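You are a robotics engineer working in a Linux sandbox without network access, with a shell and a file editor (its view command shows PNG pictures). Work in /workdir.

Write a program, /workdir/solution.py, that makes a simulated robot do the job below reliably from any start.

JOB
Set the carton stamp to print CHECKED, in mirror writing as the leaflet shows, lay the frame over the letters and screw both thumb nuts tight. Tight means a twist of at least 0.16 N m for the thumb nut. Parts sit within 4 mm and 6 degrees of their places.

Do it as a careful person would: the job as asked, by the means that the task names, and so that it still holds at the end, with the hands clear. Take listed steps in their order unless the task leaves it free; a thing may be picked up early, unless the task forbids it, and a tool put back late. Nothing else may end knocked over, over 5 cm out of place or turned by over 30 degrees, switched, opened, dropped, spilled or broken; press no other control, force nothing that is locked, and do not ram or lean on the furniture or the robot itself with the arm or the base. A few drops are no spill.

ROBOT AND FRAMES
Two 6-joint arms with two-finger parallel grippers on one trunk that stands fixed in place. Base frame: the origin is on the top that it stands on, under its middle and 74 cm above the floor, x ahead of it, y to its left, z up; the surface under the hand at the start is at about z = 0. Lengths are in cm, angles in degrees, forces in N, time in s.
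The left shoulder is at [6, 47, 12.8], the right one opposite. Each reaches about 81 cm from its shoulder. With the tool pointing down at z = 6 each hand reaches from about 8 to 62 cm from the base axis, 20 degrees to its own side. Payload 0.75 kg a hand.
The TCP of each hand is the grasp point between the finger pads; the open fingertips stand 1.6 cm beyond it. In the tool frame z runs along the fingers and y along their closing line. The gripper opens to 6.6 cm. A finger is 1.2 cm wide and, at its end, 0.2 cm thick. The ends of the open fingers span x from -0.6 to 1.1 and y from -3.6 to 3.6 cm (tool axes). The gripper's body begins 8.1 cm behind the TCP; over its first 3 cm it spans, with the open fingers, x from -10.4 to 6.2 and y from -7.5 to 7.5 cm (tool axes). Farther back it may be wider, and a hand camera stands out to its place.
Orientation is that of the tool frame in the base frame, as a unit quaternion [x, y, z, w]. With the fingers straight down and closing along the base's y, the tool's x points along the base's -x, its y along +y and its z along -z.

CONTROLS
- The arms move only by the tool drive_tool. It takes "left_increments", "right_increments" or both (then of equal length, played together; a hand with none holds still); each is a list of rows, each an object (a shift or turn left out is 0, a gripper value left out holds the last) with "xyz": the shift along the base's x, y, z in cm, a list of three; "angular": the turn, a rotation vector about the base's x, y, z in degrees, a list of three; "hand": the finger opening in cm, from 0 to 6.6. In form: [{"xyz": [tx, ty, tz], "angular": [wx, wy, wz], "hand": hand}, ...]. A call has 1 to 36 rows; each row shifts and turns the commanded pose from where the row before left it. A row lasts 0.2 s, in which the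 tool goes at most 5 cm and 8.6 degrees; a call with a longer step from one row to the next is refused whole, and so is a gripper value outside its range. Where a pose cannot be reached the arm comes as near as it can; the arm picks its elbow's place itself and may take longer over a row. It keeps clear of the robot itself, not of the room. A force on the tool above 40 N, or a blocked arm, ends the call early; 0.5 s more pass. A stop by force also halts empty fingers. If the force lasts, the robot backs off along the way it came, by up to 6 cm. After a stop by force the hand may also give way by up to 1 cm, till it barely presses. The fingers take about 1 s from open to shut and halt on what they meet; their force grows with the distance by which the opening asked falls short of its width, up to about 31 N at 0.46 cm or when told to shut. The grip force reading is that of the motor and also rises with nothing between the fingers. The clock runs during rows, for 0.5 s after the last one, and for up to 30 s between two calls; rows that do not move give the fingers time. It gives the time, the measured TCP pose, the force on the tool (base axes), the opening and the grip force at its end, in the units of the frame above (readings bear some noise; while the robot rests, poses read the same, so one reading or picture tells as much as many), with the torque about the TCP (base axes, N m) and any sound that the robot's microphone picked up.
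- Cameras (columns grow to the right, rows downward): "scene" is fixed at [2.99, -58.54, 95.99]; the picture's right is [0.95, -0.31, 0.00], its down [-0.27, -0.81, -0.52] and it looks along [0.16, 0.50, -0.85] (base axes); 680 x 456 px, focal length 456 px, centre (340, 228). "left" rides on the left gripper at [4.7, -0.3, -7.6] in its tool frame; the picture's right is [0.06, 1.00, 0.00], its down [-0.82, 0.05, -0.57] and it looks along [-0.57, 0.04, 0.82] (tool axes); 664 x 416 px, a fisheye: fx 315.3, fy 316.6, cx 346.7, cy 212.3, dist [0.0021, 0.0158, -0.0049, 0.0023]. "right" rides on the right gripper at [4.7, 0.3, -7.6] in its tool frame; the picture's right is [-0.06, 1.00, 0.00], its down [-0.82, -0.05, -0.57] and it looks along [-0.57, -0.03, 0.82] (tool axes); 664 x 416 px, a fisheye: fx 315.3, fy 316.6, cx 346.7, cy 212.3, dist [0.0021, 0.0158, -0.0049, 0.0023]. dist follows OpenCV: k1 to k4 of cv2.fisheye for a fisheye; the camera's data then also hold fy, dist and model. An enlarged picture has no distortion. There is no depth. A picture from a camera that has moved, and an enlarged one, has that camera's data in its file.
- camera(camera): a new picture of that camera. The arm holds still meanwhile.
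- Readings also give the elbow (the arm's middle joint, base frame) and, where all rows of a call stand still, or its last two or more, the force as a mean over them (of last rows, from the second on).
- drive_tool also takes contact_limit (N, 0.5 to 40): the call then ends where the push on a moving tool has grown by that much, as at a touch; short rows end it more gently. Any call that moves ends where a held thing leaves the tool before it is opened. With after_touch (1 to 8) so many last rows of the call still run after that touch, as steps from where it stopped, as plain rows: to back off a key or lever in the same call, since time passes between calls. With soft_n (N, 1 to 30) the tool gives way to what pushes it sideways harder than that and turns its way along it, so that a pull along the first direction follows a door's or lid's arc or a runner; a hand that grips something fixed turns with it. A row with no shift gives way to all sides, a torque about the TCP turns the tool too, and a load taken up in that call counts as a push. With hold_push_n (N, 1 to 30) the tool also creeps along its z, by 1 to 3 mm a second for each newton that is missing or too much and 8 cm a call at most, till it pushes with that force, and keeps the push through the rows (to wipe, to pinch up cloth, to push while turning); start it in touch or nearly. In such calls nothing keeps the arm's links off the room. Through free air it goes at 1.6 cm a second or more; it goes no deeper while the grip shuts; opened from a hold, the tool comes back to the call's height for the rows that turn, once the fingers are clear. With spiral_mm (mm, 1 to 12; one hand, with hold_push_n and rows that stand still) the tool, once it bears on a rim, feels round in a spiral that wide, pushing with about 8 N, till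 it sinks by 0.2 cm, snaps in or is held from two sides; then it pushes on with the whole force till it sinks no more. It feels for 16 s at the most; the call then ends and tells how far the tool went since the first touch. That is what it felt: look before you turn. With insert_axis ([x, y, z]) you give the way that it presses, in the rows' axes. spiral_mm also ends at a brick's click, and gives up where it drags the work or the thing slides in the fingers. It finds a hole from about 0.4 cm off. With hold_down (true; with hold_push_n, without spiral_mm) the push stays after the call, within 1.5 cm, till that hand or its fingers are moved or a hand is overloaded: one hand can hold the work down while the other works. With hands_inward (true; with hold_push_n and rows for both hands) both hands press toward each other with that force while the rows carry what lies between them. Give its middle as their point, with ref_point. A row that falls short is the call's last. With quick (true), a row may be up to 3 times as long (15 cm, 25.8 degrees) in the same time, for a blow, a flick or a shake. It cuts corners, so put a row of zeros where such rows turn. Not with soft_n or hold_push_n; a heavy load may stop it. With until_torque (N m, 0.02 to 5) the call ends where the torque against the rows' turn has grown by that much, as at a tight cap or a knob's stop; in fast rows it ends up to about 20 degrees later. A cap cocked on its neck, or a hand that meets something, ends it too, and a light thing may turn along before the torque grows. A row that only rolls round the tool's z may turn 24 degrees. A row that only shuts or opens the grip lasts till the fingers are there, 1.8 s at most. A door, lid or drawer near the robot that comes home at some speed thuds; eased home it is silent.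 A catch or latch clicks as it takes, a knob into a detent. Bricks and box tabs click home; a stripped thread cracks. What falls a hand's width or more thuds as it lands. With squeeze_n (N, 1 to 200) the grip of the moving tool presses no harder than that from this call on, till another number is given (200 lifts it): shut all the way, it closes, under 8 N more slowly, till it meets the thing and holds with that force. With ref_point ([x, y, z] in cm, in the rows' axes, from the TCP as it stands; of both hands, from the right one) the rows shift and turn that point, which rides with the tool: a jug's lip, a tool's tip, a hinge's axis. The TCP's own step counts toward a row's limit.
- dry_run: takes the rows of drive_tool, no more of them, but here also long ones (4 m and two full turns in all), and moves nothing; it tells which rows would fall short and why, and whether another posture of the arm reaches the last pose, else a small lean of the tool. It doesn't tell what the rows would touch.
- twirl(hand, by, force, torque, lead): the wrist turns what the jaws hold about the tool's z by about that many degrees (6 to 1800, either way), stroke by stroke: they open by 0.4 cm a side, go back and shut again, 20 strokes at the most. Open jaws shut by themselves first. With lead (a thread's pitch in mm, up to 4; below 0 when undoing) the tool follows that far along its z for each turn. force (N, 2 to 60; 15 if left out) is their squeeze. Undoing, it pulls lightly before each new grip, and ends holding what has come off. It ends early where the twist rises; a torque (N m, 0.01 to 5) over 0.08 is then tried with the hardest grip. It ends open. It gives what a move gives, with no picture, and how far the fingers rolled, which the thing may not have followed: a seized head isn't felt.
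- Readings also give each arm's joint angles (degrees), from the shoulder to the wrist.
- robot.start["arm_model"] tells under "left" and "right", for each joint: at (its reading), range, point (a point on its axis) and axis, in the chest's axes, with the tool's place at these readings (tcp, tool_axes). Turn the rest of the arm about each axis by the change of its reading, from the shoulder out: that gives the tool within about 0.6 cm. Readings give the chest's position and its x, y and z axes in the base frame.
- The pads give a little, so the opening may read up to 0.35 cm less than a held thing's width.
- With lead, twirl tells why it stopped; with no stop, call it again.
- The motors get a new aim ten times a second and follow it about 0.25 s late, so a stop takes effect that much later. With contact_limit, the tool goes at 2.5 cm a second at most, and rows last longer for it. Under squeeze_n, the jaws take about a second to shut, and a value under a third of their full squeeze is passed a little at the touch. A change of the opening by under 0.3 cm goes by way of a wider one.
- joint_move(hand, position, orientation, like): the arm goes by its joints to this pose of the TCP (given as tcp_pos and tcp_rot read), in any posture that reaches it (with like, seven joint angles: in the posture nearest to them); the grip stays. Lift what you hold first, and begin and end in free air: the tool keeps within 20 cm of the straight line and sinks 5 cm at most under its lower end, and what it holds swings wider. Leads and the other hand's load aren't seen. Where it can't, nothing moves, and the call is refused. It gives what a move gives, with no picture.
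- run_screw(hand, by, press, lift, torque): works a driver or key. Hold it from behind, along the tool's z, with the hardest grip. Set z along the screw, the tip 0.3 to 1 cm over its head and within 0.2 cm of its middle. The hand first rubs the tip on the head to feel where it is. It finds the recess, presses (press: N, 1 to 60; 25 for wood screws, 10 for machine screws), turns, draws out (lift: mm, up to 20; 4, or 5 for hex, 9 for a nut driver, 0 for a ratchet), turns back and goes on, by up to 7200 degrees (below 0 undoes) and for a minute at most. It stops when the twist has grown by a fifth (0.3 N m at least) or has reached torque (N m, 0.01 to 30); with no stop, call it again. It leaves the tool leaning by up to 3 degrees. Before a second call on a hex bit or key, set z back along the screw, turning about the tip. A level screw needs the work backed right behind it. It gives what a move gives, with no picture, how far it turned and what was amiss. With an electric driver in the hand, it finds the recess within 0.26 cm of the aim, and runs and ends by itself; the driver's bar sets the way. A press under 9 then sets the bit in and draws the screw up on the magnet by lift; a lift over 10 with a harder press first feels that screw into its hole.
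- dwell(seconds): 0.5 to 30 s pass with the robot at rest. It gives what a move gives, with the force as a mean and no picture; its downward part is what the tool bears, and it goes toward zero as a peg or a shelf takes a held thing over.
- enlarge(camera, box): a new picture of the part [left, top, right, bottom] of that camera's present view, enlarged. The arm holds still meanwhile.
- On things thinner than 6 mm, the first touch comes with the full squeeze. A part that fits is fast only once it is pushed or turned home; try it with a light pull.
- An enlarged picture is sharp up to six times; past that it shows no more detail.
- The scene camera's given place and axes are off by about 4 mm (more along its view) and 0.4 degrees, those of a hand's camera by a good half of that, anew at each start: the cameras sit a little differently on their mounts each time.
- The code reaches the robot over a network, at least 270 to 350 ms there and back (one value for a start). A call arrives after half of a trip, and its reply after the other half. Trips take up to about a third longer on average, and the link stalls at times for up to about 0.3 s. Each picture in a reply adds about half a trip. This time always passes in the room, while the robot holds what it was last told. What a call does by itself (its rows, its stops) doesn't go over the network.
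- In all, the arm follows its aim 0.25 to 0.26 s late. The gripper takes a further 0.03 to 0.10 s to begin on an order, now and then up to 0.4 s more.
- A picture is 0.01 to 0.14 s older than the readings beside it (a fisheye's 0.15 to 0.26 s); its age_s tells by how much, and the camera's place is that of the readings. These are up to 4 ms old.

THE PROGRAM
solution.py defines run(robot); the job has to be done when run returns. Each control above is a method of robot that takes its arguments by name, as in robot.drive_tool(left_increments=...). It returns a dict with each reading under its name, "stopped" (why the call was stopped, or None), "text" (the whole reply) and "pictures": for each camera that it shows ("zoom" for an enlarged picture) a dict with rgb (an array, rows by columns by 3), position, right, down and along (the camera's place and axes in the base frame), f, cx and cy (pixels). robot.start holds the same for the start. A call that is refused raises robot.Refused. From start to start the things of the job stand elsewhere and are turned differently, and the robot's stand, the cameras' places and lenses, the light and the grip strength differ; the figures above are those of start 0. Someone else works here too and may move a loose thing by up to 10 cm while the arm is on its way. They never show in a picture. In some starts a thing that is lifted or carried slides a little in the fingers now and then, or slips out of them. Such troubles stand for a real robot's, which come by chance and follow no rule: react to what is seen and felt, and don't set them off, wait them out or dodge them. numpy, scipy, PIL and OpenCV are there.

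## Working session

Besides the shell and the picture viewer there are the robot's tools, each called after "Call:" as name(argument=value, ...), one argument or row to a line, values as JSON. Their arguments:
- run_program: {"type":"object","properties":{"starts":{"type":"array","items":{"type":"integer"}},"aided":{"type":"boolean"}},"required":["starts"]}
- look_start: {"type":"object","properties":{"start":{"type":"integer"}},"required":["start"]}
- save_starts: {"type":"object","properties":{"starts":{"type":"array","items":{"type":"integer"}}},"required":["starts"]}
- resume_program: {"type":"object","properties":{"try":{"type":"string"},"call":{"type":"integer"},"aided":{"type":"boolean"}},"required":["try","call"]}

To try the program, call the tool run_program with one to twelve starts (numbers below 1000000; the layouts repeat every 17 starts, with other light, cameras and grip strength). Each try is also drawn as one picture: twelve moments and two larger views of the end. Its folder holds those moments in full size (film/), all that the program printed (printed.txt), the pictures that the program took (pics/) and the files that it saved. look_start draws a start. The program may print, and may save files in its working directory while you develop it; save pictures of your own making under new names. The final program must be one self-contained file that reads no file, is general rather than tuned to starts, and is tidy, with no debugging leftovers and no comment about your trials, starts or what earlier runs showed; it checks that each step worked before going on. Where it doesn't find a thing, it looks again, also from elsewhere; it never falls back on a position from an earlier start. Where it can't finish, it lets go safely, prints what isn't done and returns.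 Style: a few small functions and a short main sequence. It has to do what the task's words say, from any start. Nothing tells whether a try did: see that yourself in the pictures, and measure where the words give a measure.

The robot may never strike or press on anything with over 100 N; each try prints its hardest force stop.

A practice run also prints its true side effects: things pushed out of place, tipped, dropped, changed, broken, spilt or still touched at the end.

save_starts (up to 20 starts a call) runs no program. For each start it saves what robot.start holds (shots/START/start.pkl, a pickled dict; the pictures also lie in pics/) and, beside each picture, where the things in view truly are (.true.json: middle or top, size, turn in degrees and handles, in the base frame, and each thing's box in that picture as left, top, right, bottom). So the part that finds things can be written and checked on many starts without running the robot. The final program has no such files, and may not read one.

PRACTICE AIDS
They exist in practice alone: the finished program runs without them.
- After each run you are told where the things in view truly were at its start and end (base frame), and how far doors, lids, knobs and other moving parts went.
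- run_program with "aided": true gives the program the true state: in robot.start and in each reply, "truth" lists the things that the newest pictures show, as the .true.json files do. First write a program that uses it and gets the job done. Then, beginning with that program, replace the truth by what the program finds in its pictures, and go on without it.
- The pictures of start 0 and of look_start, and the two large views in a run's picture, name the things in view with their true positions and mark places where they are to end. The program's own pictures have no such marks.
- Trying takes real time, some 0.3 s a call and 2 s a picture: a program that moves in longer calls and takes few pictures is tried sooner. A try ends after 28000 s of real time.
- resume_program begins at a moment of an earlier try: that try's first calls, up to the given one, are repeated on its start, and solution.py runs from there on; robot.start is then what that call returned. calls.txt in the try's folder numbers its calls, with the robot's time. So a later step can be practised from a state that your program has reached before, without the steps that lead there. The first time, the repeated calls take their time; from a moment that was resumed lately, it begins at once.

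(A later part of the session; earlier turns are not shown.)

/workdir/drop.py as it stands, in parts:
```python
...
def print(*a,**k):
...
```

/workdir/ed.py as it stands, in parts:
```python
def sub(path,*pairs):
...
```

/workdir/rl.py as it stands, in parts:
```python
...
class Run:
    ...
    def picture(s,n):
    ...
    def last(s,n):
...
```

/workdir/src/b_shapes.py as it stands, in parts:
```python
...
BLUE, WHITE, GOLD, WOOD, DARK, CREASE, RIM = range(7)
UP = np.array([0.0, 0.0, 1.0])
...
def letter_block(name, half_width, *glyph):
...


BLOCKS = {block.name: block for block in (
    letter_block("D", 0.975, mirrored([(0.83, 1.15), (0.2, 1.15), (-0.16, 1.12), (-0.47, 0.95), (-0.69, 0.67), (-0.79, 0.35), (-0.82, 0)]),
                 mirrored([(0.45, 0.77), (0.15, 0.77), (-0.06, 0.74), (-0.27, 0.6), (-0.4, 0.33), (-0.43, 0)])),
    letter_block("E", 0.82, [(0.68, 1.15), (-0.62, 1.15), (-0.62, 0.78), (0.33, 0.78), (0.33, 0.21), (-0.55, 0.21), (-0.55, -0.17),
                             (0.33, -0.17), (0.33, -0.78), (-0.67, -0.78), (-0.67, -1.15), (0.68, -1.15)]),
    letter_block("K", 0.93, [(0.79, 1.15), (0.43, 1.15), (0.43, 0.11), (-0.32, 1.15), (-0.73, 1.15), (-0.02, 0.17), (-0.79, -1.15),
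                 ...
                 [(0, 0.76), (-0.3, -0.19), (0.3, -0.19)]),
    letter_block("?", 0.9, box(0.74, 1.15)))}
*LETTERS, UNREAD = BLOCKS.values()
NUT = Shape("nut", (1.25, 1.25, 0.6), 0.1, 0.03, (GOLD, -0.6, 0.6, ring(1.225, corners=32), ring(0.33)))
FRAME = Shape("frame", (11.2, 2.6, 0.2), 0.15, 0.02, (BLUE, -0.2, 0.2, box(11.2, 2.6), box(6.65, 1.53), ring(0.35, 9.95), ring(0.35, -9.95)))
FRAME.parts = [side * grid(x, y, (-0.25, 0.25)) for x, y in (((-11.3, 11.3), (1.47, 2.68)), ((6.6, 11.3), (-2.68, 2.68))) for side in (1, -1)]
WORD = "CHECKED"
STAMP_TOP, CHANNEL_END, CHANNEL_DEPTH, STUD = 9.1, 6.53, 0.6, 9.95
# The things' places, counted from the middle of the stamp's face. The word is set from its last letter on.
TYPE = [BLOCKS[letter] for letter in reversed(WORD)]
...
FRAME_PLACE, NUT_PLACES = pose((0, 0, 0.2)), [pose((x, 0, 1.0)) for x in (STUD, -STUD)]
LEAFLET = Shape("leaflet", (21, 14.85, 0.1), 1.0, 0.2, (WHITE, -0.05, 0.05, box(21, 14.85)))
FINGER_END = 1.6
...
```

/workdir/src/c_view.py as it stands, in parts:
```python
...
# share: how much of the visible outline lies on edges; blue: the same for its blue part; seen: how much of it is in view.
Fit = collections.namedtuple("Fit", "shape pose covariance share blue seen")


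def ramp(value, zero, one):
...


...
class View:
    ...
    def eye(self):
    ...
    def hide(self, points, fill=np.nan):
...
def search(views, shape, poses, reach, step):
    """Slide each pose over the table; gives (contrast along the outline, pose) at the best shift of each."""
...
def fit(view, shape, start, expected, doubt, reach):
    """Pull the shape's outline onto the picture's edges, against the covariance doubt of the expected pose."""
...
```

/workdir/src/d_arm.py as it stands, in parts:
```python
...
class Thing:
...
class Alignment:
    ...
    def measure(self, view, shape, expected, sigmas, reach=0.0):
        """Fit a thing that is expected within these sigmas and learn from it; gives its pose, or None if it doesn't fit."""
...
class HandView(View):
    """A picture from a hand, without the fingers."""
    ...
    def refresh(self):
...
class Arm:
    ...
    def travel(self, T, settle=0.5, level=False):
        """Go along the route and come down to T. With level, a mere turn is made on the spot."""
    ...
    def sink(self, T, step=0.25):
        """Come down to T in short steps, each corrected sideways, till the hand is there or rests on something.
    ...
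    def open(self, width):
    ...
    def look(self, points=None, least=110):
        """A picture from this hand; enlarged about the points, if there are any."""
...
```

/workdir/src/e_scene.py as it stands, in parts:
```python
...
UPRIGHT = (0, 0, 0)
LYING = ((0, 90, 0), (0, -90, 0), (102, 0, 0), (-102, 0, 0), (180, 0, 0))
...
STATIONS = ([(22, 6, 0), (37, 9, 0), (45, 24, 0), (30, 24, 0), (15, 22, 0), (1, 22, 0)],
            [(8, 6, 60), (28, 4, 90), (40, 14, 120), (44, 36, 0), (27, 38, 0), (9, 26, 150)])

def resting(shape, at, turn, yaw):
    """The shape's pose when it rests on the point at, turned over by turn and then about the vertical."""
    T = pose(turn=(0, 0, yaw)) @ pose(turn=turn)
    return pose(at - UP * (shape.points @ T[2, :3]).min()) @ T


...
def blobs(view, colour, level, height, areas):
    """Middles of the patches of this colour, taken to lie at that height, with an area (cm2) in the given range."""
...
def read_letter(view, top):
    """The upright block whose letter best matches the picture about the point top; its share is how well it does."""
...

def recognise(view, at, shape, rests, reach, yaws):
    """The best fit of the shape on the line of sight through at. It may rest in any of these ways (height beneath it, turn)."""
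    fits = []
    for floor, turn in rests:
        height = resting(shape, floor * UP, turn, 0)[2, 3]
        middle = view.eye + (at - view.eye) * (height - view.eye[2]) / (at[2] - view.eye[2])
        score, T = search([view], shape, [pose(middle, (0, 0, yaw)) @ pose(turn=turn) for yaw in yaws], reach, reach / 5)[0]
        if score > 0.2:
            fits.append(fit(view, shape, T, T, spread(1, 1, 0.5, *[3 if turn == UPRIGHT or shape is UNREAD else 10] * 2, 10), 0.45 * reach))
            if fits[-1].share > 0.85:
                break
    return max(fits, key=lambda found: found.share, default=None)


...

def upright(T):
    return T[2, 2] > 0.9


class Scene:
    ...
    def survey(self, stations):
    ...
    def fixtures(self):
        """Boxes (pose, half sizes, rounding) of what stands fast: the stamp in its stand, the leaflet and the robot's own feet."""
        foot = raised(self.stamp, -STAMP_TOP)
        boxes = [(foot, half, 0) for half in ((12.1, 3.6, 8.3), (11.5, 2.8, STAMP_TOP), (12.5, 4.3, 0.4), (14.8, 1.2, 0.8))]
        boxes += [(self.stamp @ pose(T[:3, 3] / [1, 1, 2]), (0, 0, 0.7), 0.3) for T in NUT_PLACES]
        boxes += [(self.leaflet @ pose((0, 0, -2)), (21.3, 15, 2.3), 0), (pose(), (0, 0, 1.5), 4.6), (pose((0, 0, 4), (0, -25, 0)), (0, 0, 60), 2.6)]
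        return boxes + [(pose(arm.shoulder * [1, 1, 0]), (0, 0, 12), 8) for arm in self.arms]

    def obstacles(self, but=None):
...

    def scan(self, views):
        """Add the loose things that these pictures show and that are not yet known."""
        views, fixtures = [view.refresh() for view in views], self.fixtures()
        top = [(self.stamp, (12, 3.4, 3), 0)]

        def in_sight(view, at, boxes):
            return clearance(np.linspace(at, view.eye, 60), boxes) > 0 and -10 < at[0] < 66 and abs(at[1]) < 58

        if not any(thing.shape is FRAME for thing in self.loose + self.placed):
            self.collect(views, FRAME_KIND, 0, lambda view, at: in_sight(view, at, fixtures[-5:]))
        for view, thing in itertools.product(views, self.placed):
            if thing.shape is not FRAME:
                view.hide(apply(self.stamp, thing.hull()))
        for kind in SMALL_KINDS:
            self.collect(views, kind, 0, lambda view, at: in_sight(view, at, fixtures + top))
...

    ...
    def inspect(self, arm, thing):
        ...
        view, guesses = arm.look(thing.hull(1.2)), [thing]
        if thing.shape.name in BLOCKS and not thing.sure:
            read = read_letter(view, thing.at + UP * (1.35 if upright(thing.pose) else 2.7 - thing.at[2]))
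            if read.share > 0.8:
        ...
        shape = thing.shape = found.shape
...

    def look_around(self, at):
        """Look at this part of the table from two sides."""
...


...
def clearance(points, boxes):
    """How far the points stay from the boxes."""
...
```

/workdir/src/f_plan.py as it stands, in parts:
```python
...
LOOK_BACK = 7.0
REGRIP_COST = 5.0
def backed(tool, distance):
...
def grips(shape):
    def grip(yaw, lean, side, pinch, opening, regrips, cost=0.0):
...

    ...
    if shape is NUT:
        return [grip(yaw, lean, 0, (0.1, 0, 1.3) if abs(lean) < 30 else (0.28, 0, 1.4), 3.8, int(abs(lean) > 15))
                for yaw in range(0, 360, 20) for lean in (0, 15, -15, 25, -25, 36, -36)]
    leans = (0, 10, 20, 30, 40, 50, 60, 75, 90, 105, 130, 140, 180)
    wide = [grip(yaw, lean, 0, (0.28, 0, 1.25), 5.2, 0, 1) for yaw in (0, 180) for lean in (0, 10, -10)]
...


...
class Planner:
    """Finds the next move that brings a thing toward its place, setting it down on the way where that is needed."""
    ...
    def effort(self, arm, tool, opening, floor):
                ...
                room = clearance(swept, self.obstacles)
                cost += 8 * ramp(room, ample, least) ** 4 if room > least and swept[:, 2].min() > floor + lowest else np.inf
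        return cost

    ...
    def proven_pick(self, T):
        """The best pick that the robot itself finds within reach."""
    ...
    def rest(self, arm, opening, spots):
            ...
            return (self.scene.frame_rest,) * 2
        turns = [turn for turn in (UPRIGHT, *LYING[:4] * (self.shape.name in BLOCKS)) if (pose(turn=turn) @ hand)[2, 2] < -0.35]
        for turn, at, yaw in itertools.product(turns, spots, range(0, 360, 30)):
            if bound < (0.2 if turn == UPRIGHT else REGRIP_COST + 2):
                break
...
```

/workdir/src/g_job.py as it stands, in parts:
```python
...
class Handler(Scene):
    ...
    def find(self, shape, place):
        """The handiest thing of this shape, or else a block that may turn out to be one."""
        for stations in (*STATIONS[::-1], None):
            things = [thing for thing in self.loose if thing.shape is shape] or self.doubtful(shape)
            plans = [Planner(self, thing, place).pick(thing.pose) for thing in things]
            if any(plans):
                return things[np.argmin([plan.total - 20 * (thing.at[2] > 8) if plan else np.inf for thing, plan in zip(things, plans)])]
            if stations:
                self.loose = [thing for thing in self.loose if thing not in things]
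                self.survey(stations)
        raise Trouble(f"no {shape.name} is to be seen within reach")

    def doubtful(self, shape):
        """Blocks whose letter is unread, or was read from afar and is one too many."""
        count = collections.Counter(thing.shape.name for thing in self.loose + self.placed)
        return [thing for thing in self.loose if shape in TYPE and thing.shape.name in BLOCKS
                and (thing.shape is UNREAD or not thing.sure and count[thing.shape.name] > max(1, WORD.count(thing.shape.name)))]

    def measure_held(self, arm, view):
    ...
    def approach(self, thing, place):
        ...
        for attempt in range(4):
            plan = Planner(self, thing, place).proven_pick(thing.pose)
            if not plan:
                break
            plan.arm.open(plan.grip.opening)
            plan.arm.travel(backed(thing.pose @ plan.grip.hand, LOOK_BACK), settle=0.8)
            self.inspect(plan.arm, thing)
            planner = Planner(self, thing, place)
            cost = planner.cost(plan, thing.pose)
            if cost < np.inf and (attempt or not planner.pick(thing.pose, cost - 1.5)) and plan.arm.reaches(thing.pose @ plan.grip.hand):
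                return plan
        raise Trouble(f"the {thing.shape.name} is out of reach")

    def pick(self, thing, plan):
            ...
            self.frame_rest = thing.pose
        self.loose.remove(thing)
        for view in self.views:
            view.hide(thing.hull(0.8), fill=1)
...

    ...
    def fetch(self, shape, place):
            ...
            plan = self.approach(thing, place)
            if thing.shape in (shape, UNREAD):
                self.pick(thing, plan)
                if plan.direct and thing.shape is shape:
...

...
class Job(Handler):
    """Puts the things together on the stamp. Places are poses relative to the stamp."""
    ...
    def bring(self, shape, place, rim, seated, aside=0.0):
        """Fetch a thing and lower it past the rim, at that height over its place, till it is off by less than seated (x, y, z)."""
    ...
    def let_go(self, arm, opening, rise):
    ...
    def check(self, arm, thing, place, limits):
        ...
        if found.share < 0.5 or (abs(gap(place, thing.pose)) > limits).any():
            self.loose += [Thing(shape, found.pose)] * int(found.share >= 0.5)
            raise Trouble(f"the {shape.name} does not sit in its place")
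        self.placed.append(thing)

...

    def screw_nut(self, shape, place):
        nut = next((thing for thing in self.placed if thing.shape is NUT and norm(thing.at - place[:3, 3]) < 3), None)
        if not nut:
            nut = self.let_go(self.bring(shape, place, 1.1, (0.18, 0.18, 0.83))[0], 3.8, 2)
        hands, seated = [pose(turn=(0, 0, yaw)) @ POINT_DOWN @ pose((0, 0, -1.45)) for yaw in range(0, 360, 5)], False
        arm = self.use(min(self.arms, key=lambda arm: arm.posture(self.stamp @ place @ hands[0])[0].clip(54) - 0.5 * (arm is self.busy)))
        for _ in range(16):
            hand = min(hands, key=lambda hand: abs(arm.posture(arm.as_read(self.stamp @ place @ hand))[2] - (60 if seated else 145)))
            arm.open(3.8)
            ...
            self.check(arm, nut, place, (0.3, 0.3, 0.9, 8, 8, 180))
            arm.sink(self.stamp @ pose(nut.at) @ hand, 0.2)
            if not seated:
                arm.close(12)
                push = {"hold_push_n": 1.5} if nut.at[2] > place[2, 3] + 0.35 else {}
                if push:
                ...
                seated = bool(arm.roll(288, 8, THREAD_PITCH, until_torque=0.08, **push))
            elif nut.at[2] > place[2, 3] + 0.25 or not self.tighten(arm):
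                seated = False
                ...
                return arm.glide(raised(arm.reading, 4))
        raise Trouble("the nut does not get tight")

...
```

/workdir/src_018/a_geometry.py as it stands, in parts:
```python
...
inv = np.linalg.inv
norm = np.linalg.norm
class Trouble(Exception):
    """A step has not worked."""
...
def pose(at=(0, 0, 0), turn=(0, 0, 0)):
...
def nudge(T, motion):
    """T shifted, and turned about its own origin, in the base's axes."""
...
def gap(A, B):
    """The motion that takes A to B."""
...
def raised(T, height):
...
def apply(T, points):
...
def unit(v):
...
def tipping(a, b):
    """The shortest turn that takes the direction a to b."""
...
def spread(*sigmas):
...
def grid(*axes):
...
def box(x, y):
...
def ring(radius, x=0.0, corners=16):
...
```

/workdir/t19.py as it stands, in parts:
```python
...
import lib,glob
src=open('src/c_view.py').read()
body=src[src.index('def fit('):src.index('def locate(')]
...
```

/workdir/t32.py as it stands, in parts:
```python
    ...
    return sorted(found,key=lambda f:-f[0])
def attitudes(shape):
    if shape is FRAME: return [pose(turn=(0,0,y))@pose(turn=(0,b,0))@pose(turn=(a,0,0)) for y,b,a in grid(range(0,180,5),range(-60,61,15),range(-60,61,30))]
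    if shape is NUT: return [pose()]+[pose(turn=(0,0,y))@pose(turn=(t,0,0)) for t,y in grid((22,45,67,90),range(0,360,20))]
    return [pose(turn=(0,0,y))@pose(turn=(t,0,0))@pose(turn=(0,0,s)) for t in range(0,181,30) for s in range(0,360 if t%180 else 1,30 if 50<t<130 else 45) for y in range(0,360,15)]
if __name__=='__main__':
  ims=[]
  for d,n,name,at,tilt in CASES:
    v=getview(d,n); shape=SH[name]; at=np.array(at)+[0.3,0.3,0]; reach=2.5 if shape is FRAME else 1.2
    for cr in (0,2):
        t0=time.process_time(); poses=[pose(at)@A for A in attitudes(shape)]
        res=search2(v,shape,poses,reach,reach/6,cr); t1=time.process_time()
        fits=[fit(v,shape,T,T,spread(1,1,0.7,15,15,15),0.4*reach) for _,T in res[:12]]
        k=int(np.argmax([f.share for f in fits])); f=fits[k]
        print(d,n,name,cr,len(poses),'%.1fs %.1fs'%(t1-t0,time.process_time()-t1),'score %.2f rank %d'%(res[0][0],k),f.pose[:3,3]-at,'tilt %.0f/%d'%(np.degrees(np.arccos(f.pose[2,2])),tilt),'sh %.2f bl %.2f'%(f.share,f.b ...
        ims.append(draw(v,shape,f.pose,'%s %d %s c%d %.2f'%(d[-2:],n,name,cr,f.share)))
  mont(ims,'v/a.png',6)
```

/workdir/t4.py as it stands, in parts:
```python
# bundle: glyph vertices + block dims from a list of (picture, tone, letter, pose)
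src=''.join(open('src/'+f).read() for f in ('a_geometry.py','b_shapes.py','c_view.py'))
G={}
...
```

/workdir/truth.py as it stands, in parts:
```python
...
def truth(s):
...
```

View /workdir/v/a.png

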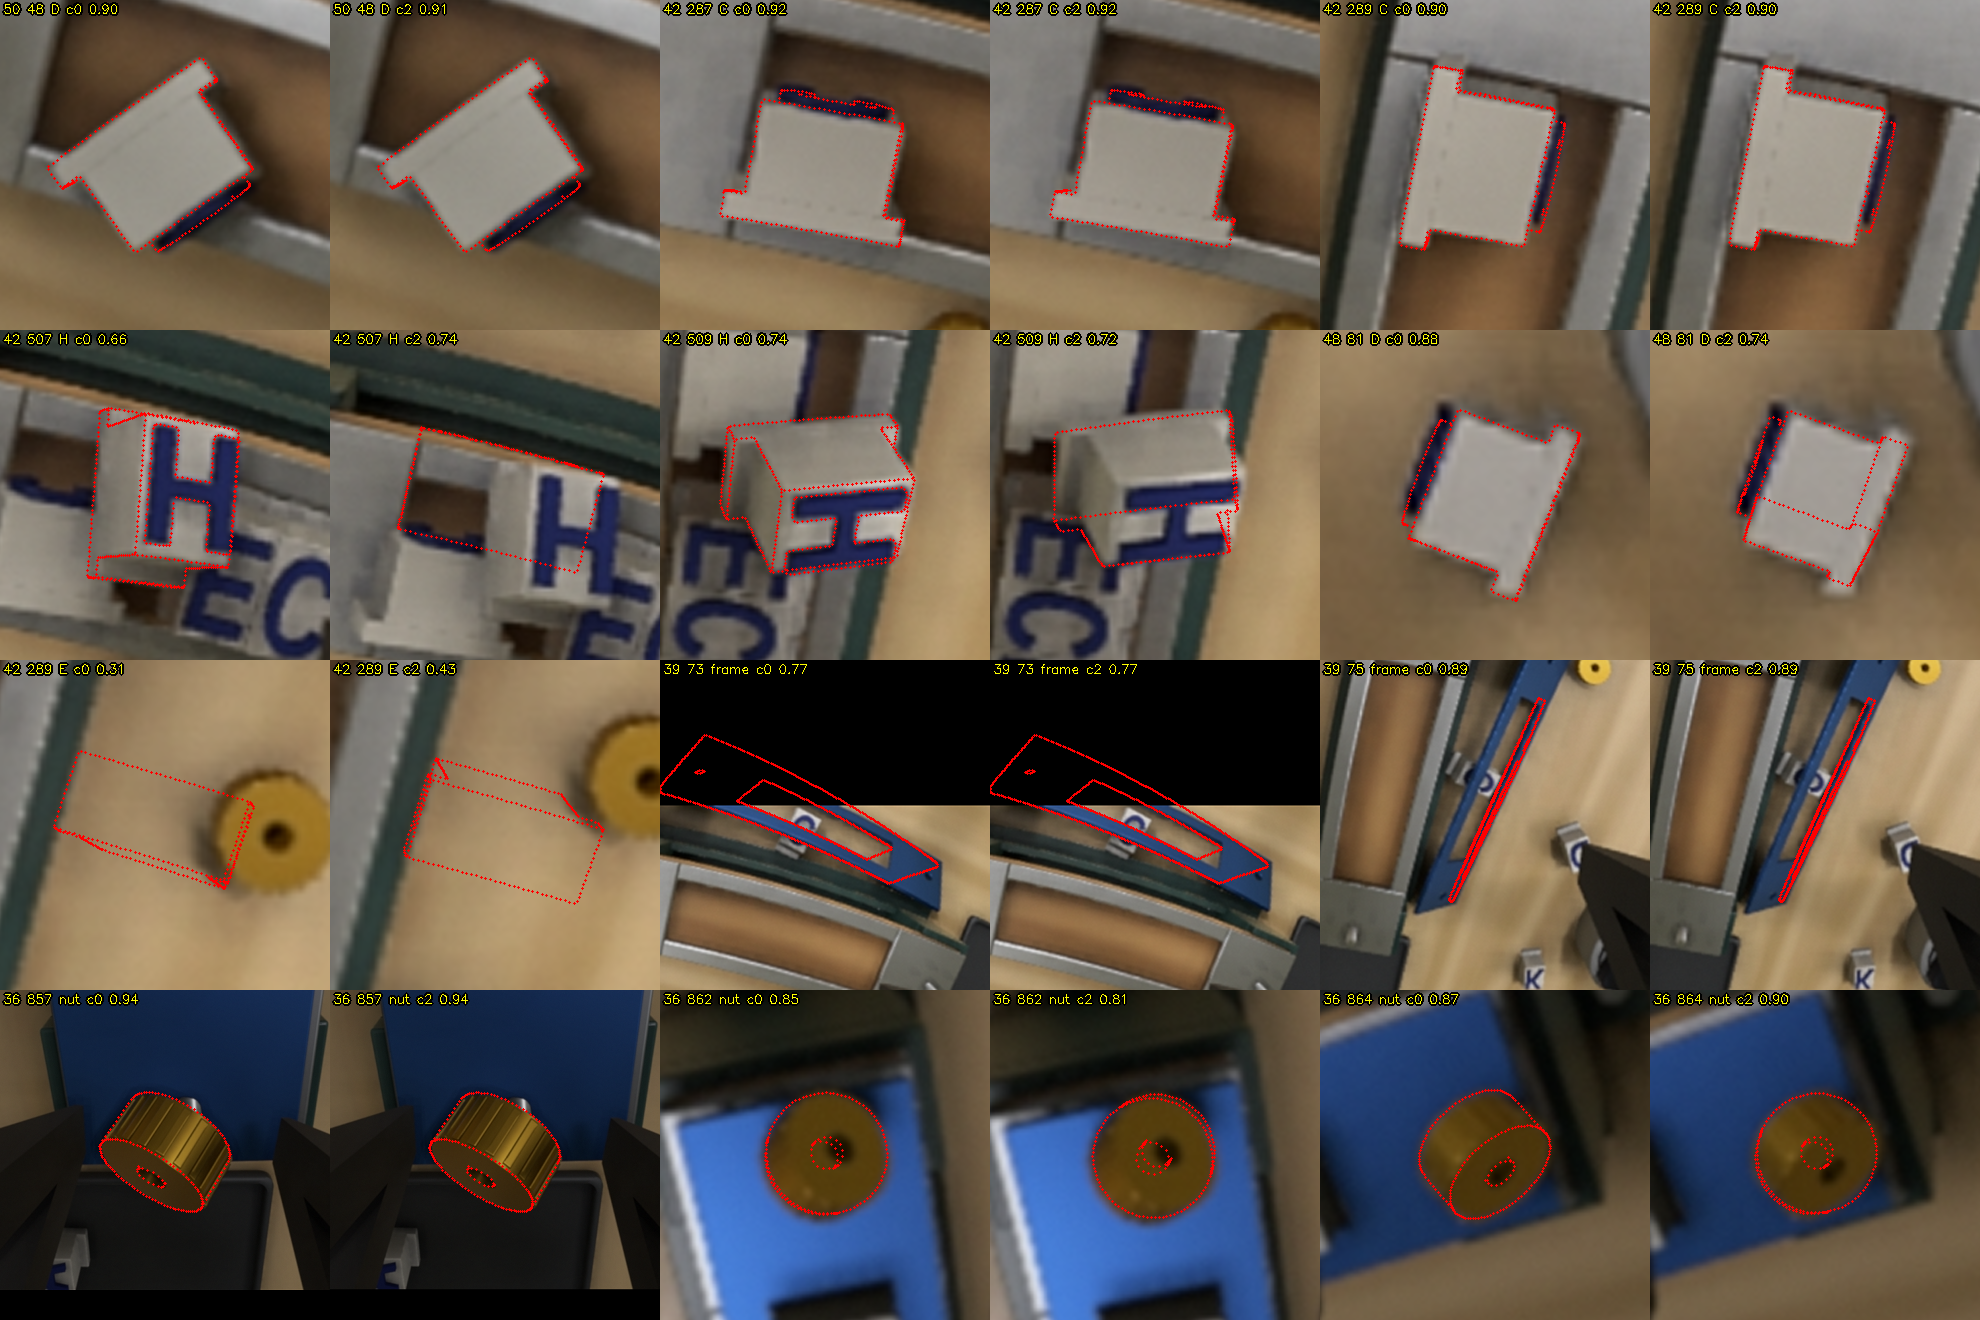

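```bash
cd /workdir; cp -r src src_020; cat > e.py <<'E'
from ed import sub
import re
s=open('src/e_scene.py').read()
a=s.index('def recognise('); b=s.index('def upright(T)')
s=s[:a]+'''def attitudes(shape):
    """The ways in which the shape usually lies and all other ways, as turns, and the headings to try with each."""
    if shape is FRAME:
        return [UPRIGHT], grid(range(-60, 61, 30), range(-60, 61, 15), [0]), range(0, 180, 5)
    if shape is NUT:
        return [UPRIGHT], grid((22, 45, 67, 90), [0], [0]), range(0, 360, 20)
    return LYING, [(*turn, 0) for tilt in range(25, 160, 26) for turn in ring(tilt, corners=10)], range(0, 360, 15)


def recognise(view, at, shape, floor, plausible):
    """The best plausible fit of the shape, lying in any way at the height floor, on the line of sight through at."""
    (*stages, yaws), reach, best = attitudes(shape), 3.5 if shape is FRAME else 1.5, NO_FIT
    for turns, tilt, handicap in zip(stages, (3, 15), (0, 0.08)):
        poses = [resting(shape, floor * UP, turn, yaw) for turn in turns for yaw in yaws]
        for T in poses:
            T[:3, 3] = view.eye + (at - view.eye) * (T[2, 3] - view.eye[2]) / (at[2] - view.eye[2])
        ranked = search([view], shape, [T for T in poses if shape is not FRAME or abs(T[:3, 2] @ unit(at - view.eye)) > 0.3], reach, reach / 7)
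        for T in [T for score, T in ranked[:4 + len(poses) // 40] if score > 0.2]:
            found = fit(view, shape, T, T, spread(1, 1, 0.7, tilt, tilt, 12), 0.3 * reach)
            if found.share - handicap > best.share and found.seen > 0.7 and plausible(found.pose):
                best = found._replace(share=found.share - handicap)
        if best.share > 0.8:
            break
    return best


def refit(view, shape, T):
    """Fit a shape that was last seen in the pose T."""
    reach, round_ = 2.0 if shape is FRAME else 1.4, shape is NUT and abs(T[2, 2]) > 0.9
    start = search([view], shape, [nudge(T, np.r_[np.zeros(5), yaw]) for yaw in ((0,) if round_ else range(-12, 13, 3))], reach, reach / 10)[0][1]
    return fit(view, shape, start, start, spread(1, 1, 0.7, 4, 4, 1 if round_ else 8), 0.4)


'''+s[b:]
a=s.index('    def scan('); b=s.index('    def look_around')
s=s[:a]+'''    def missing(self, shapes):
        """Those of these shapes that the job needs more of than are known."""
        known = collections.Counter(thing.shape for thing in self.loose + self.placed)
        return [shape for shape in collections.Counter(PARTS) - known if shape in shapes]

    def vacant(self, T):
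        """Whether the middle of a thing can be at T, beside all that is known."""
        boxes = [box for box in self.obstacles() if not box[2] == STUD_RADIUS]
        return clearance(T[None, :3, 3], boxes) > 0.15 and T[2, 3] > -0.8

    def patches(self, views, colour, level, height, areas):
        """Patches of a colour that nothing known accounts for: for each place, the nearest three as (view, point, floor)."""
        seeds, fixtures, top = [], self.fixtures(), [(self.stamp, (12, 3.4, 3), 0)]
        hulls = [thing.hull(0.4) for thing in self.loose] + [apply(self.stamp, thing.hull()) for thing in self.placed if thing.shape is not FRAME]
        for view in views:
            rest = HandView(view.arm, view.lens, view.reading)
            for hull in hulls + [apply(self.stamp, part) for part in STAMP_METAL] * (colour == WHITE):
                rest.hide(hull)
            for at in blobs(rest, colour, level, height, areas):
                if -10 < at[0] < 66 and abs(at[1]) < 58 and clearance(np.linspace(at, view.eye, 60), fixtures[-5 * (areas[0] > 20):]) > 0:
                    seeds.append((view, at, height % 1))
            seeds += [(view, at, STAMP_TOP) for at in blobs(rest, colour, level, STAMP_TOP + height, areas) if clearance(at[None], top) == 0]
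        seeds.sort(key=lambda seed: norm(seed[1] - seed[0].eye))
        while seeds:
            at, reach = seeds[0][1], np.sqrt(areas[1]).clip(2.5, 7)
            group, seeds = ([seed for seed in seeds if (norm(seed[1] - at) < reach) == same] for same in (True, False))
            yield group[:3]

    def scan(self, views):
        """Add the loose things that these pictures show and that are not yet known."""
        views = [view.refresh() for view in views]
        for shapes, *look in CLUES:
            for group in self.patches(views, *look):
                best = NO_FIT
                for (view, at, floor), shape in itertools.product(group, self.missing(shapes) if shapes else [None]):
                    if best.share < 0.85:
                        found = recognise(view, at, shape, floor, self.vacant) if shape else read_letter(view, at)
                        best = found if found.share > best.share and found.seen > 0.7 and self.vacant(found.pose) else best
                if best.share > (0.6 if shapes else 0.72):
                    self.loose.append(Thing(best.shape, best.pose))

    def identify(self, view, thing):
        """The best fit for a thing in a picture from close by; it may have toppled, or be another letter than was thought."""
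        guesses, block = [thing], thing.shape in LETTERS
        if block and not thing.sure:
            read = read_letter(view, thing.at + UP * (1.35 if upright(thing.pose) else 2.7 - thing.at[2]))
            if read.share > 0.8:
                guesses = [read] if upright(thing.pose) else [read, thing]
        fits = [refit(view, guess.shape, guess.pose) for guess in guesses]
        fits = [found for found in fits if not (block and upright(found.pose) and found.blue < 0.7)]
        if not any(found.share > 0.75 or found.blue > 0.85 for found in fits):
            floor = apply(thing.pose, thing.shape.points)[:, 2].min()
            fits += [recognise(view, thing.at, shape, floor, lambda T: True) for shape in {thing.shape, *self.missing(LETTERS * block)}]
        return max(fits, key=lambda found: found.share, default=NO_FIT)

    def inspect(self, arm, thing):
        """Measure a loose thing from close by. If it isn't there as expected, take stock of what is."""
        view = arm.look(thing.hull(1.2 if upright(thing.pose) else 1.8))
        found = self.identify(view, thing)
        if found.share < 0.55:
            self.loose = [other for other in self.loose if other is not thing and (other.sure or norm(other.at - thing.at) > 4)]
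            self.scan([arm.look()])
            raise Trouble(f"the {thing.shape.name} is not where it was seen")
        T = found.pose @ pose(turn=(180 * (found.shape is NUT and found.pose[:3, 2] @ thing.pose[:3, 2] < -0.5), 0, 0))
        tilt = tipping(T[:3, 2], UP)
        levelled = self.alignment.measure(view, found.shape, nudge(T, np.r_[0, 0, 0, tilt]), (3, 3, 3, 0.3, 0.3, 30)) if norm(tilt) < 4 else None
        thing.shape, thing.pose, thing.sure = found.shape, T if levelled is None else levelled, upright(T)

'''+s[b:]
s=s.replace('''def resting(shape''','''# What gives things away: their shapes (none: upright letters), a colour, its least share, and its patches' height and area.
CLUES = (([FRAME], BLUE, 0.5, 1.9, (25, 260)), ([], BLUE, 0.12, 2.7, (0.3, 5)), ([NUT], GOLD, 0.4, 0.8, (2, 14)),
         (LETTERS, WHITE, 0.6, 1.8, (2, 25)), (LETTERS, BLUE, 0.12, 1.5, (0.15, 5)))


def resting(shape''',1).replace('height % 1))','0.8 * (areas[0] > 20)))').replace('(0, 0, 0.7), 0.3) for T in NUT_PLACES','(0, 0, 0.7), STUD_RADIUS) for T in NUT_PLACES')
s=s.replace('\n\n\n# What gives','\n# What gives')
open('src/e_scene.py','w').write(s)
sub('b_shapes.py',
''',
    letter_block("?", 0.9, box(0.74, 1.15)))}
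*LETTERS, UNREAD = BLOCKS.values()
''',''')}
LETTERS = list(BLOCKS.values())
''',
'''STAMP_TOP, CHANNEL_END, CHANNEL_DEPTH, STUD = 9.1, 6.53, 0.6, 9.95
''','''STAMP_TOP, CHANNEL_END, CHANNEL_DEPTH, STUD, STUD_RADIUS = 9.1, 6.53, 0.6, 9.95, 0.3
STAMP_METAL = [side * grid(x, y, (0, 0)) - [0, 0, 0.9] * grid((1, 1), (1, 1), (0, 1)) for x, y in (((-12, 12), (1.6, 3.2)), ((6.2, 12), (-3.2, 3.2))) for side in (1, -1)]
''',
'''LEAFLET = ''','''PARTS = [*TYPE, FRAME, NUT, NUT]
LEAFLET = ''')
sub('c_view.py','''share blue seen")
''','''share blue seen")
NO_FIT = Fit(None, None, None, 0, 0, 0)
''')
sub('f_plan.py',
'''        return [grip(yaw, lean, 0, (0.1, 0, 1.3) if abs(lean) < 30 else (0.28, 0, 1.4), 3.8, int(abs(lean) > 15))
                for yaw in range(0, 360, 20) for lean in (0, 15, -15, 25, -25, 36, -36)]
''','''        pinches = {0: 1.3, 15: 1.3, 25: 1.3, 36: 1.4, 48: 1.45, 132: 1.45, 144: 1.4, 180: 1.35}
        return [grip(yaw, lean, 0, (0.1 if depth < 1.4 else 0.28, 0, depth), 3.8, (size > 15) + (size > 90) + (size > 150))
                for yaw in range(0, 360, 20) for size, depth in pinches.items() for lean in {size, -size}]
''',
'''                cost += 8 * ramp(room, ample, least) ** 4 if room > least and swept[:, 2].min() > floor + lowest else np.inf
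''','''                tight = 8 * ramp(room, ample, least) ** 4 + 10 * (room < least)
                cost += tight if room > least / 5 and swept[:, 2].min() > floor + lowest else np.inf
''',
'''        turns = [turn for turn in (UPRIGHT, *LYING[:4] * (self.shape.name in BLOCKS)) if (pose(turn=turn) @ hand)[2, 2] < -0.35]
''','''        others = np.outer((90, -90, 180), unit(hand[:3, 1] * [1, 1, 0])) if self.shape is NUT else LYING[:4]
        turns = [turn for turn in (UPRIGHT, *others) if (pose(turn=turn) @ hand)[2, 2] < -0.35]
''',
'''(0.2 if turn == UPRIGHT else REGRIP_COST + 2)''','''0.2 + (REGRIP_COST + 2) * round(norm(turn) / 90)''')
sub('g_job.py',
'''        """The handiest thing of this shape, or else a block that may turn out to be one."""
        for stations in (*STATIONS[::-1], None):
            things = [thing for thing in self.loose if thing.shape is shape] or self.doubtful(shape)
            plans = [Planner(self, thing, place).pick(thing.pose) for thing in things]
            if any(plans):
                return things[np.argmin([plan.total - 20 * (thing.at[2] > 8) if plan else np.inf for thing, plan in zip(things, plans)])]
            if stations:
                self.loose = [thing for thing in self.loose if thing not in things]
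                self.survey(stations)
''','''        """What has fallen on the stamp, or else the handiest thing of this shape, or else a block that may turn out to be one."""
        for stations in (*STATIONS[::-1], None):
            things = [t for t in self.loose if t.at[2] > STAMP_TOP] or [t for t in self.loose if t.shape is shape] or self.doubtful(shape)
            if things:
                return min(things, key=lambda thing: getattr(Planner(self, thing, place).pick(thing.pose), "total", np.inf))
            if stations:
                self.survey(stations)
''',
'''        """Blocks whose letter is unread, or was read from afar and is one too many."""
''','''        """Blocks that lie on their side, or whose letter was read from afar and is one too many."""
''',
'''        return [thing for thing in self.loose if shape in TYPE and thing.shape.name in BLOCKS
                and (thing.shape is UNREAD or not thing.sure and count[thing.shape.name] > max(1, WORD.count(thing.shape.name)))]
''','''        return [thing for thing in self.loose if shape in LETTERS and thing.shape in LETTERS and not thing.sure
                and (not upright(thing.pose) or count[thing.shape] > max(1, TYPE.count(thing.shape)))]
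''','Counter(thing.shape.name for thing in self.loose + self.placed)','Counter(thing.shape for thing in self.loose + self.placed)',
'''            plan = Planner(self, thing, place).proven_pick(thing.pose)
            if not plan:
                break
            plan.arm.open(plan.grip.opening)
            plan.arm.travel(backed(thing.pose @ plan.grip.hand, LOOK_BACK), settle=0.8)
''','''            planner, T = Planner(self, thing, place), thing.pose
            plan = planner.proven_pick(T) or attempt == 0 and planner.proven_pick(T := raised(T, 3))
            if not plan:
                break
            plan.arm.open(plan.grip.opening)
            plan.arm.travel(backed(T @ plan.grip.hand, LOOK_BACK), settle=0.8)
''',
'''(attempt or not planner.pick(thing.pose, cost - 1.5))''','''not planner.pick(thing.pose, cost - 1.5 - 4 * attempt)''',
'''        raise Trouble(f"the {thing.shape.name} is out of reach")''','''        self.loose.remove(thing)
        raise Trouble(f"the {thing.shape.name} is out of reach")''',
'''            if thing.shape in (shape, UNREAD):
''','''            if thing.shape is shape or thing.at[2] > STAMP_TOP or not upright(thing.pose):
''',
'''            self.loose += [Thing(shape, found.pose)] * int(found.share >= 0.5)
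''','''            found = self.identify(own, Thing(shape, found.pose))
            self.loose += [Thing(shape, found.pose)] * int(found.share > 0.55)
''',
'''        nut = next((thing for thing in self.placed if thing.shape is NUT and norm(thing.at - place[:3, 3]) < 3), None)
        if not nut:
            nut = self.let_go(self.bring(shape, place, 1.1, (0.18, 0.18, 0.83))[0], 3.8, 2)
''','''        nut = self.nut_on(place) or self.let_go(self.bring(shape, place, 1.1, (0.18, 0.18, 0.83))[0], 3.8, 2)
''',
'''    def screw_nut(self''','''    def nut_on(self, place):
        """The nut that already sits on this stud, if there is one."""
        for thing in [thing for thing in self.loose if thing.shape is NUT]:
            T = inv(self.stamp) @ thing.pose
            if norm(gap(place, T)[:2]) < 0.7 and T[2, 2] > 0.98:
                self.loose.remove(thing)
                return Thing(NUT, pose(place[:3, 3] + 0.6 * UP))
        return next((thing for thing in self.placed if thing.shape is NUT and norm(thing.at - place[:3, 3]) < 3), None)

    def screw_nut(self''',
'''        for _ in range(16):
            hand''','''        heights = []
        while len(heights) < 20 and sum(height < 0.2 for height in heights) < 7:
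            hand''',
'''            arm.sink(self.stamp @ pose(nut.at) @ hand, 0.2)
''','''            heights.append(nut.at[2] - place[2, 3])
            arm.sink(self.stamp @ pose(nut.at) @ hand, 0.2)
''','''if nut.at[2] > place[2, 3] + 0.35 else''','''if heights[-1] > 0.35 else''','''elif nut.at[2] > place[2, 3] + 0.25 or''','''elif heights[-1] > 0.25 or''',
'''        raise Trouble("the nut does not get tight")''','''        self.placed.remove(nut)
        self.loose.append(Thing(NUT, self.stamp @ nut.pose @ pose(turn=(180, 0, 0))))
        raise Trouble("the nut does not get tight and may be upside down")''')
E
python3 e.py; sed -i 's/shape.name in BLOCKS/shape in LETTERS/g' src/*.py; grep -n "BLOCKS\|UNREAD" src/*.py | cut -c1-150
cat > sv.py <<'E'
from rl import *
from truth import truth
class Replay:
    Refused=KeyError
    def __init__(s,r): s.r=r; s.start=r.start; s.cams=[n+1 for n,e in enumerate(r.log[:27]) if e[0]=='camera']; s.k=0
    def drive_tool(s,**k): return s.r.last(s.cams[min(s.k,len(s.cams)-1)])
    def camera(s,camera): s.k+=1; return {'pictures':{camera:s.r.picture(s.cams[s.k-1])}}
def surveyed(d):
    r=Run(d); job=Job(Replay(r)); job.survey(STATIONS[0]); return job
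def name(t): 
    n=t['name']; return n[7].upper() if n.startswith('letter') else 'nut' if 'nut' in n else 'frame' if n=='type frame' else None
import lib
LOG=[]
_rec=lib.recognise
def rec(view,at,shape,floor,pl):
    t=time.process_time(); r=_rec(view,at,shape,floor,pl); LOG.append('%s%s:%.2f(%.0fs)'%(shape.name,at.round(),r.share,time.process_time()-t)); return r
lib.recognise=rec
if __name__=='__main__':
  for d in sys.argv[1:]:
    s=int(d.split('start')[1])%17; t0=time.process_time(); LOG.clear(); job=surveyed(d); t1=time.process_time(); T=[t for t in truth(s) if name(t)]; out=[]
    for th in job.loose:
        t=min(T,key=lambda t:norm(th.at[:2]-t['centre'][:2]),default=None); tilt=np.degrees(np.arccos(th.pose[2,2]))
        if t is None or norm(th.at[:2]-t['centre'][:2])>2: out.append('EXTRA %s%s'%(th.shape.name,th.at.round())); continue
        T.remove(t)
        if name(t)!=th.shape.name or abs(tilt-t['tilt'])>10: out.append('%s as %s tilt %.0f/%d'%(name(t),th.shape.name,tilt,t['tilt']))
    out+=['MISS %s%s'%(name(t),t['centre']) for t in T]
    print(d[5:],s,'%.0fs'%(t1-t0),'; '.join(out),'|',*LOG,flush=True)
E
(python3 sv.py runs/019_start* runs/016_start2[25] > o1.txt 2>&1 &  python3 sv.py runs/018_start* runs/014_start{17,19,21,23,26,29,31} > o2.txt 2>&1; wait); cat o1.txt o2.txt | sed 's/  */ /g' | cut -c1-420
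```

```text
src/b_shapes.py:75:BLOCKS = {block.name: block for block in (
src/b_shapes.py:89:LETTERS = list(BLOCKS.values())
src/b_shapes.py:97:TYPE = [BLOCKS[letter] for letter in reversed(WORD)]
src/e_scene.py:106:        return stamp_shape(sum(name in BLOCKS for name in names), FRAME.name in names)
src/f_plan.py:34:    step = 20 if shape is NUT else 180 if shape in (FRAME, BLOCKS["H"]) else 360
019_start30 13 25s | frame[ 31. -31. 2.]:0.93(0s) nut[29. -7. 1.]:0.94(0s) nut[ 21. -38. 1.]:0.94(0s)
019_start34 0 32s | frame[ 39. -35. 2.]:0.45(9s) frame[ 37. -36. 2.]:0.95(0s) nut[ 41. -18. 1.]:0.95(0s) nut[ 21. -45. 1.]:0.85(0s)
019_start35 1 27s | frame[ 27. -47. 2.]:0.91(0s) nut[ 13. -26. 1.]:0.95(0s) nut[ 38. -25. 1.]:0.92(0s)
019_start36 2 29s | frame[ 41. -40. 2.]:0.97(0s) nut[33. -6. 10.]:0.46(0s) nut[ 11. -18. 1.]:0.90(0s) nut[38. -6. 1.]:0.94(0s)
019_start38 4 30s EXTRA C[ 20. -13. 1.] | frame[ 30. -26. 2.]:0.94(1s) nut[ 3. -19. 1.]:0.94(0s) nut[ 17. -36. 1.]:0.95(0s)
019_start40 6 30s | frame[ 41. -45. 2.]:0.94(0s) nut[ 39. -24. 1.]:0.84(0s) nut[ 40. -24. 1.]:0.93(0s) nut[ 21. -19. 1.]:0.81(0s) nut[ 21. -19. 1.]:0.95(0s)
019_start43 9 32s | frame[ 42. -31. 2.]:0.94(1s) nut[ 22. -28. 1.]:0.82(1s) nut[ 22. -28. 1.]:0.87(0s) nut[ 23. -37. 1.]:0.77(1s) nut[ 23. -38. 1.]:0.76(1s) nut[ 23. -37. 1.]:0.80(0s)
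019_start44 10 30s | frame[ 27. -40. 2.]:0.95(0s) nut[ 16. -12. 1.]:0.89(0s) nut[ 23. -21. 1.]:0.89(0s)
016_start22 5 34s | frame[ 33. -40. 2.]:0.95(0s) nut[ 31. -26. 1.]:0.95(0s) nut[ 13. -20. 1.]:0.95(0s)
016_start25 8 74s E as E tilt 104/90 | frame[ 28. -39. 2.]:0.94(1s) nut[ 16. -11. 1.]:0.95(0s) nut[ 33. -10. 1.]:0.88(0s) E[19. -3. 2.]:0.70(14s) E[19. -3. 2.]:0.76(14s) E[21. 0. 2.]:0.71(14s)
018_start20 3 22s MISS nut[-1.3, -31.6, 0.6] | frame[ 25. -42. 2.]:0.94(0s) nut[ 10. -33. 1.]:0.95(0s)
018_start24 7 27s | frame[ 28. -42. 2.]:0.95(0s) nut[ 15. -11. 1.]:0.00(0s) nut[ 15. -10. 1.]:0.83(0s) nut[ 14. -11. 1.]:0.78(0s) nut[ 18. -40. 1.]:0.95(0s)
018_start27 10 24s EXTRA C[30. 4. 1.] | frame[ 27. -40. 2.]:0.95(0s) nut[ 16. -12. 1.]:0.89(0s) nut[ 23. -21. 1.]:0.83(0s) nut[ 22. -21. 1.]:0.93(0s)
018_start28 11 30s EXTRA C[ 30. -13. 1.] | frame[ 37. -29. 2.]:0.98(0s) nut[ 45. -16. 1.]:0.92(0s) nut[ 18. -38. 1.]:0.95(0s)
018_start30 13 27s EXTRA C[20. 4. 1.] | frame[ 31. -31. 2.]:0.96(0s) nut[29. -7. 1.]:0.94(0s) nut[ 21. -38. 1.]:0.94(0s)
018_start32 15 30s EXTRA C[24. -1. 1.] | frame[ 31. -46. 2.]:0.95(1s) nut[ 12. -22. 1.]:0.95(0s) nut[ 36. -18. 1.]:0.93(0s)
014_start17 0 90s D as C tilt 1/0; EXTRA D[ 3. -5. 2.] | frame[ 39. -35. 2.]:0.00(12s) frame[ 37. -36. 2.]:0.95(1s) nut[ 41. -18. 1.]:0.94(0s) nut[ 21. -45. 1.]:0.90(0s) D[ -4. -36. 2.]:0.00(8s) D[24. 5. 2.]:0.00(7s) D[7. 2. 2.]:0.00(7s) D[26. -3. 2.]:0.00(8s) D[25. -5. 2.]:0.52(9s) D[ 4. -4. 2.]:0.61(9s)
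014_start19 2 70s frame as frame tilt 15/0 | frame[ 38. -33. 2.]:0.53(13s) frame[ 39. -34. 2.]:0.84(12s) frame[ 39. -34. 2.]:0.74(13s) nut[38. -6. 1.]:0.95(0s) nut[ 11. -18. 1.]:0.73(1s) nut[ 11. -18. 1.]:0.87(0s)
014_start21 4 36s EXTRA C[ 20. -12. 1.] | frame[ 30. -25. 2.]:0.94(1s) nut[ 4. -19. 1.]:0.80(0s) nut[ 18. -36. 1.]:0.95(0s)
014_start23 6 30s EXTRA D[30. -1. 1.] | frame[ 42. -44. 2.]:0.93(1s) nut[ 21. -19. 1.]:0.91(0s) nut[ 39. -23. 1.]:0.93(0s)
014_start26 9 27s | frame[ 42. -31. 2.]:0.95(1s) nut[ 21. -28. 1.]:0.94(0s) nut[ 23. -37. 1.]:0.74(1s) nut[ 23. -37. 1.]:0.85(0s)
014_start29 12 39s | frame[ 41. -36. 2.]:0.00(11s) frame[ 39. -35. 2.]:0.97(0s) nut[ 31. -30. 1.]:0.91(0s) nut[ 50. -38. 1.]:0.82(0s) nut[ 50. -37. 1.]:0.81(0s)
014_start31 14 29s | frame[ 35. -37. 2.]:0.95(1s) nut[ 12. -19. 1.]:0.95(0s) nut[ 20. -40. 1.]:0.75(1s) nut[ 20. -39. 1.]:0.80(1s)
```

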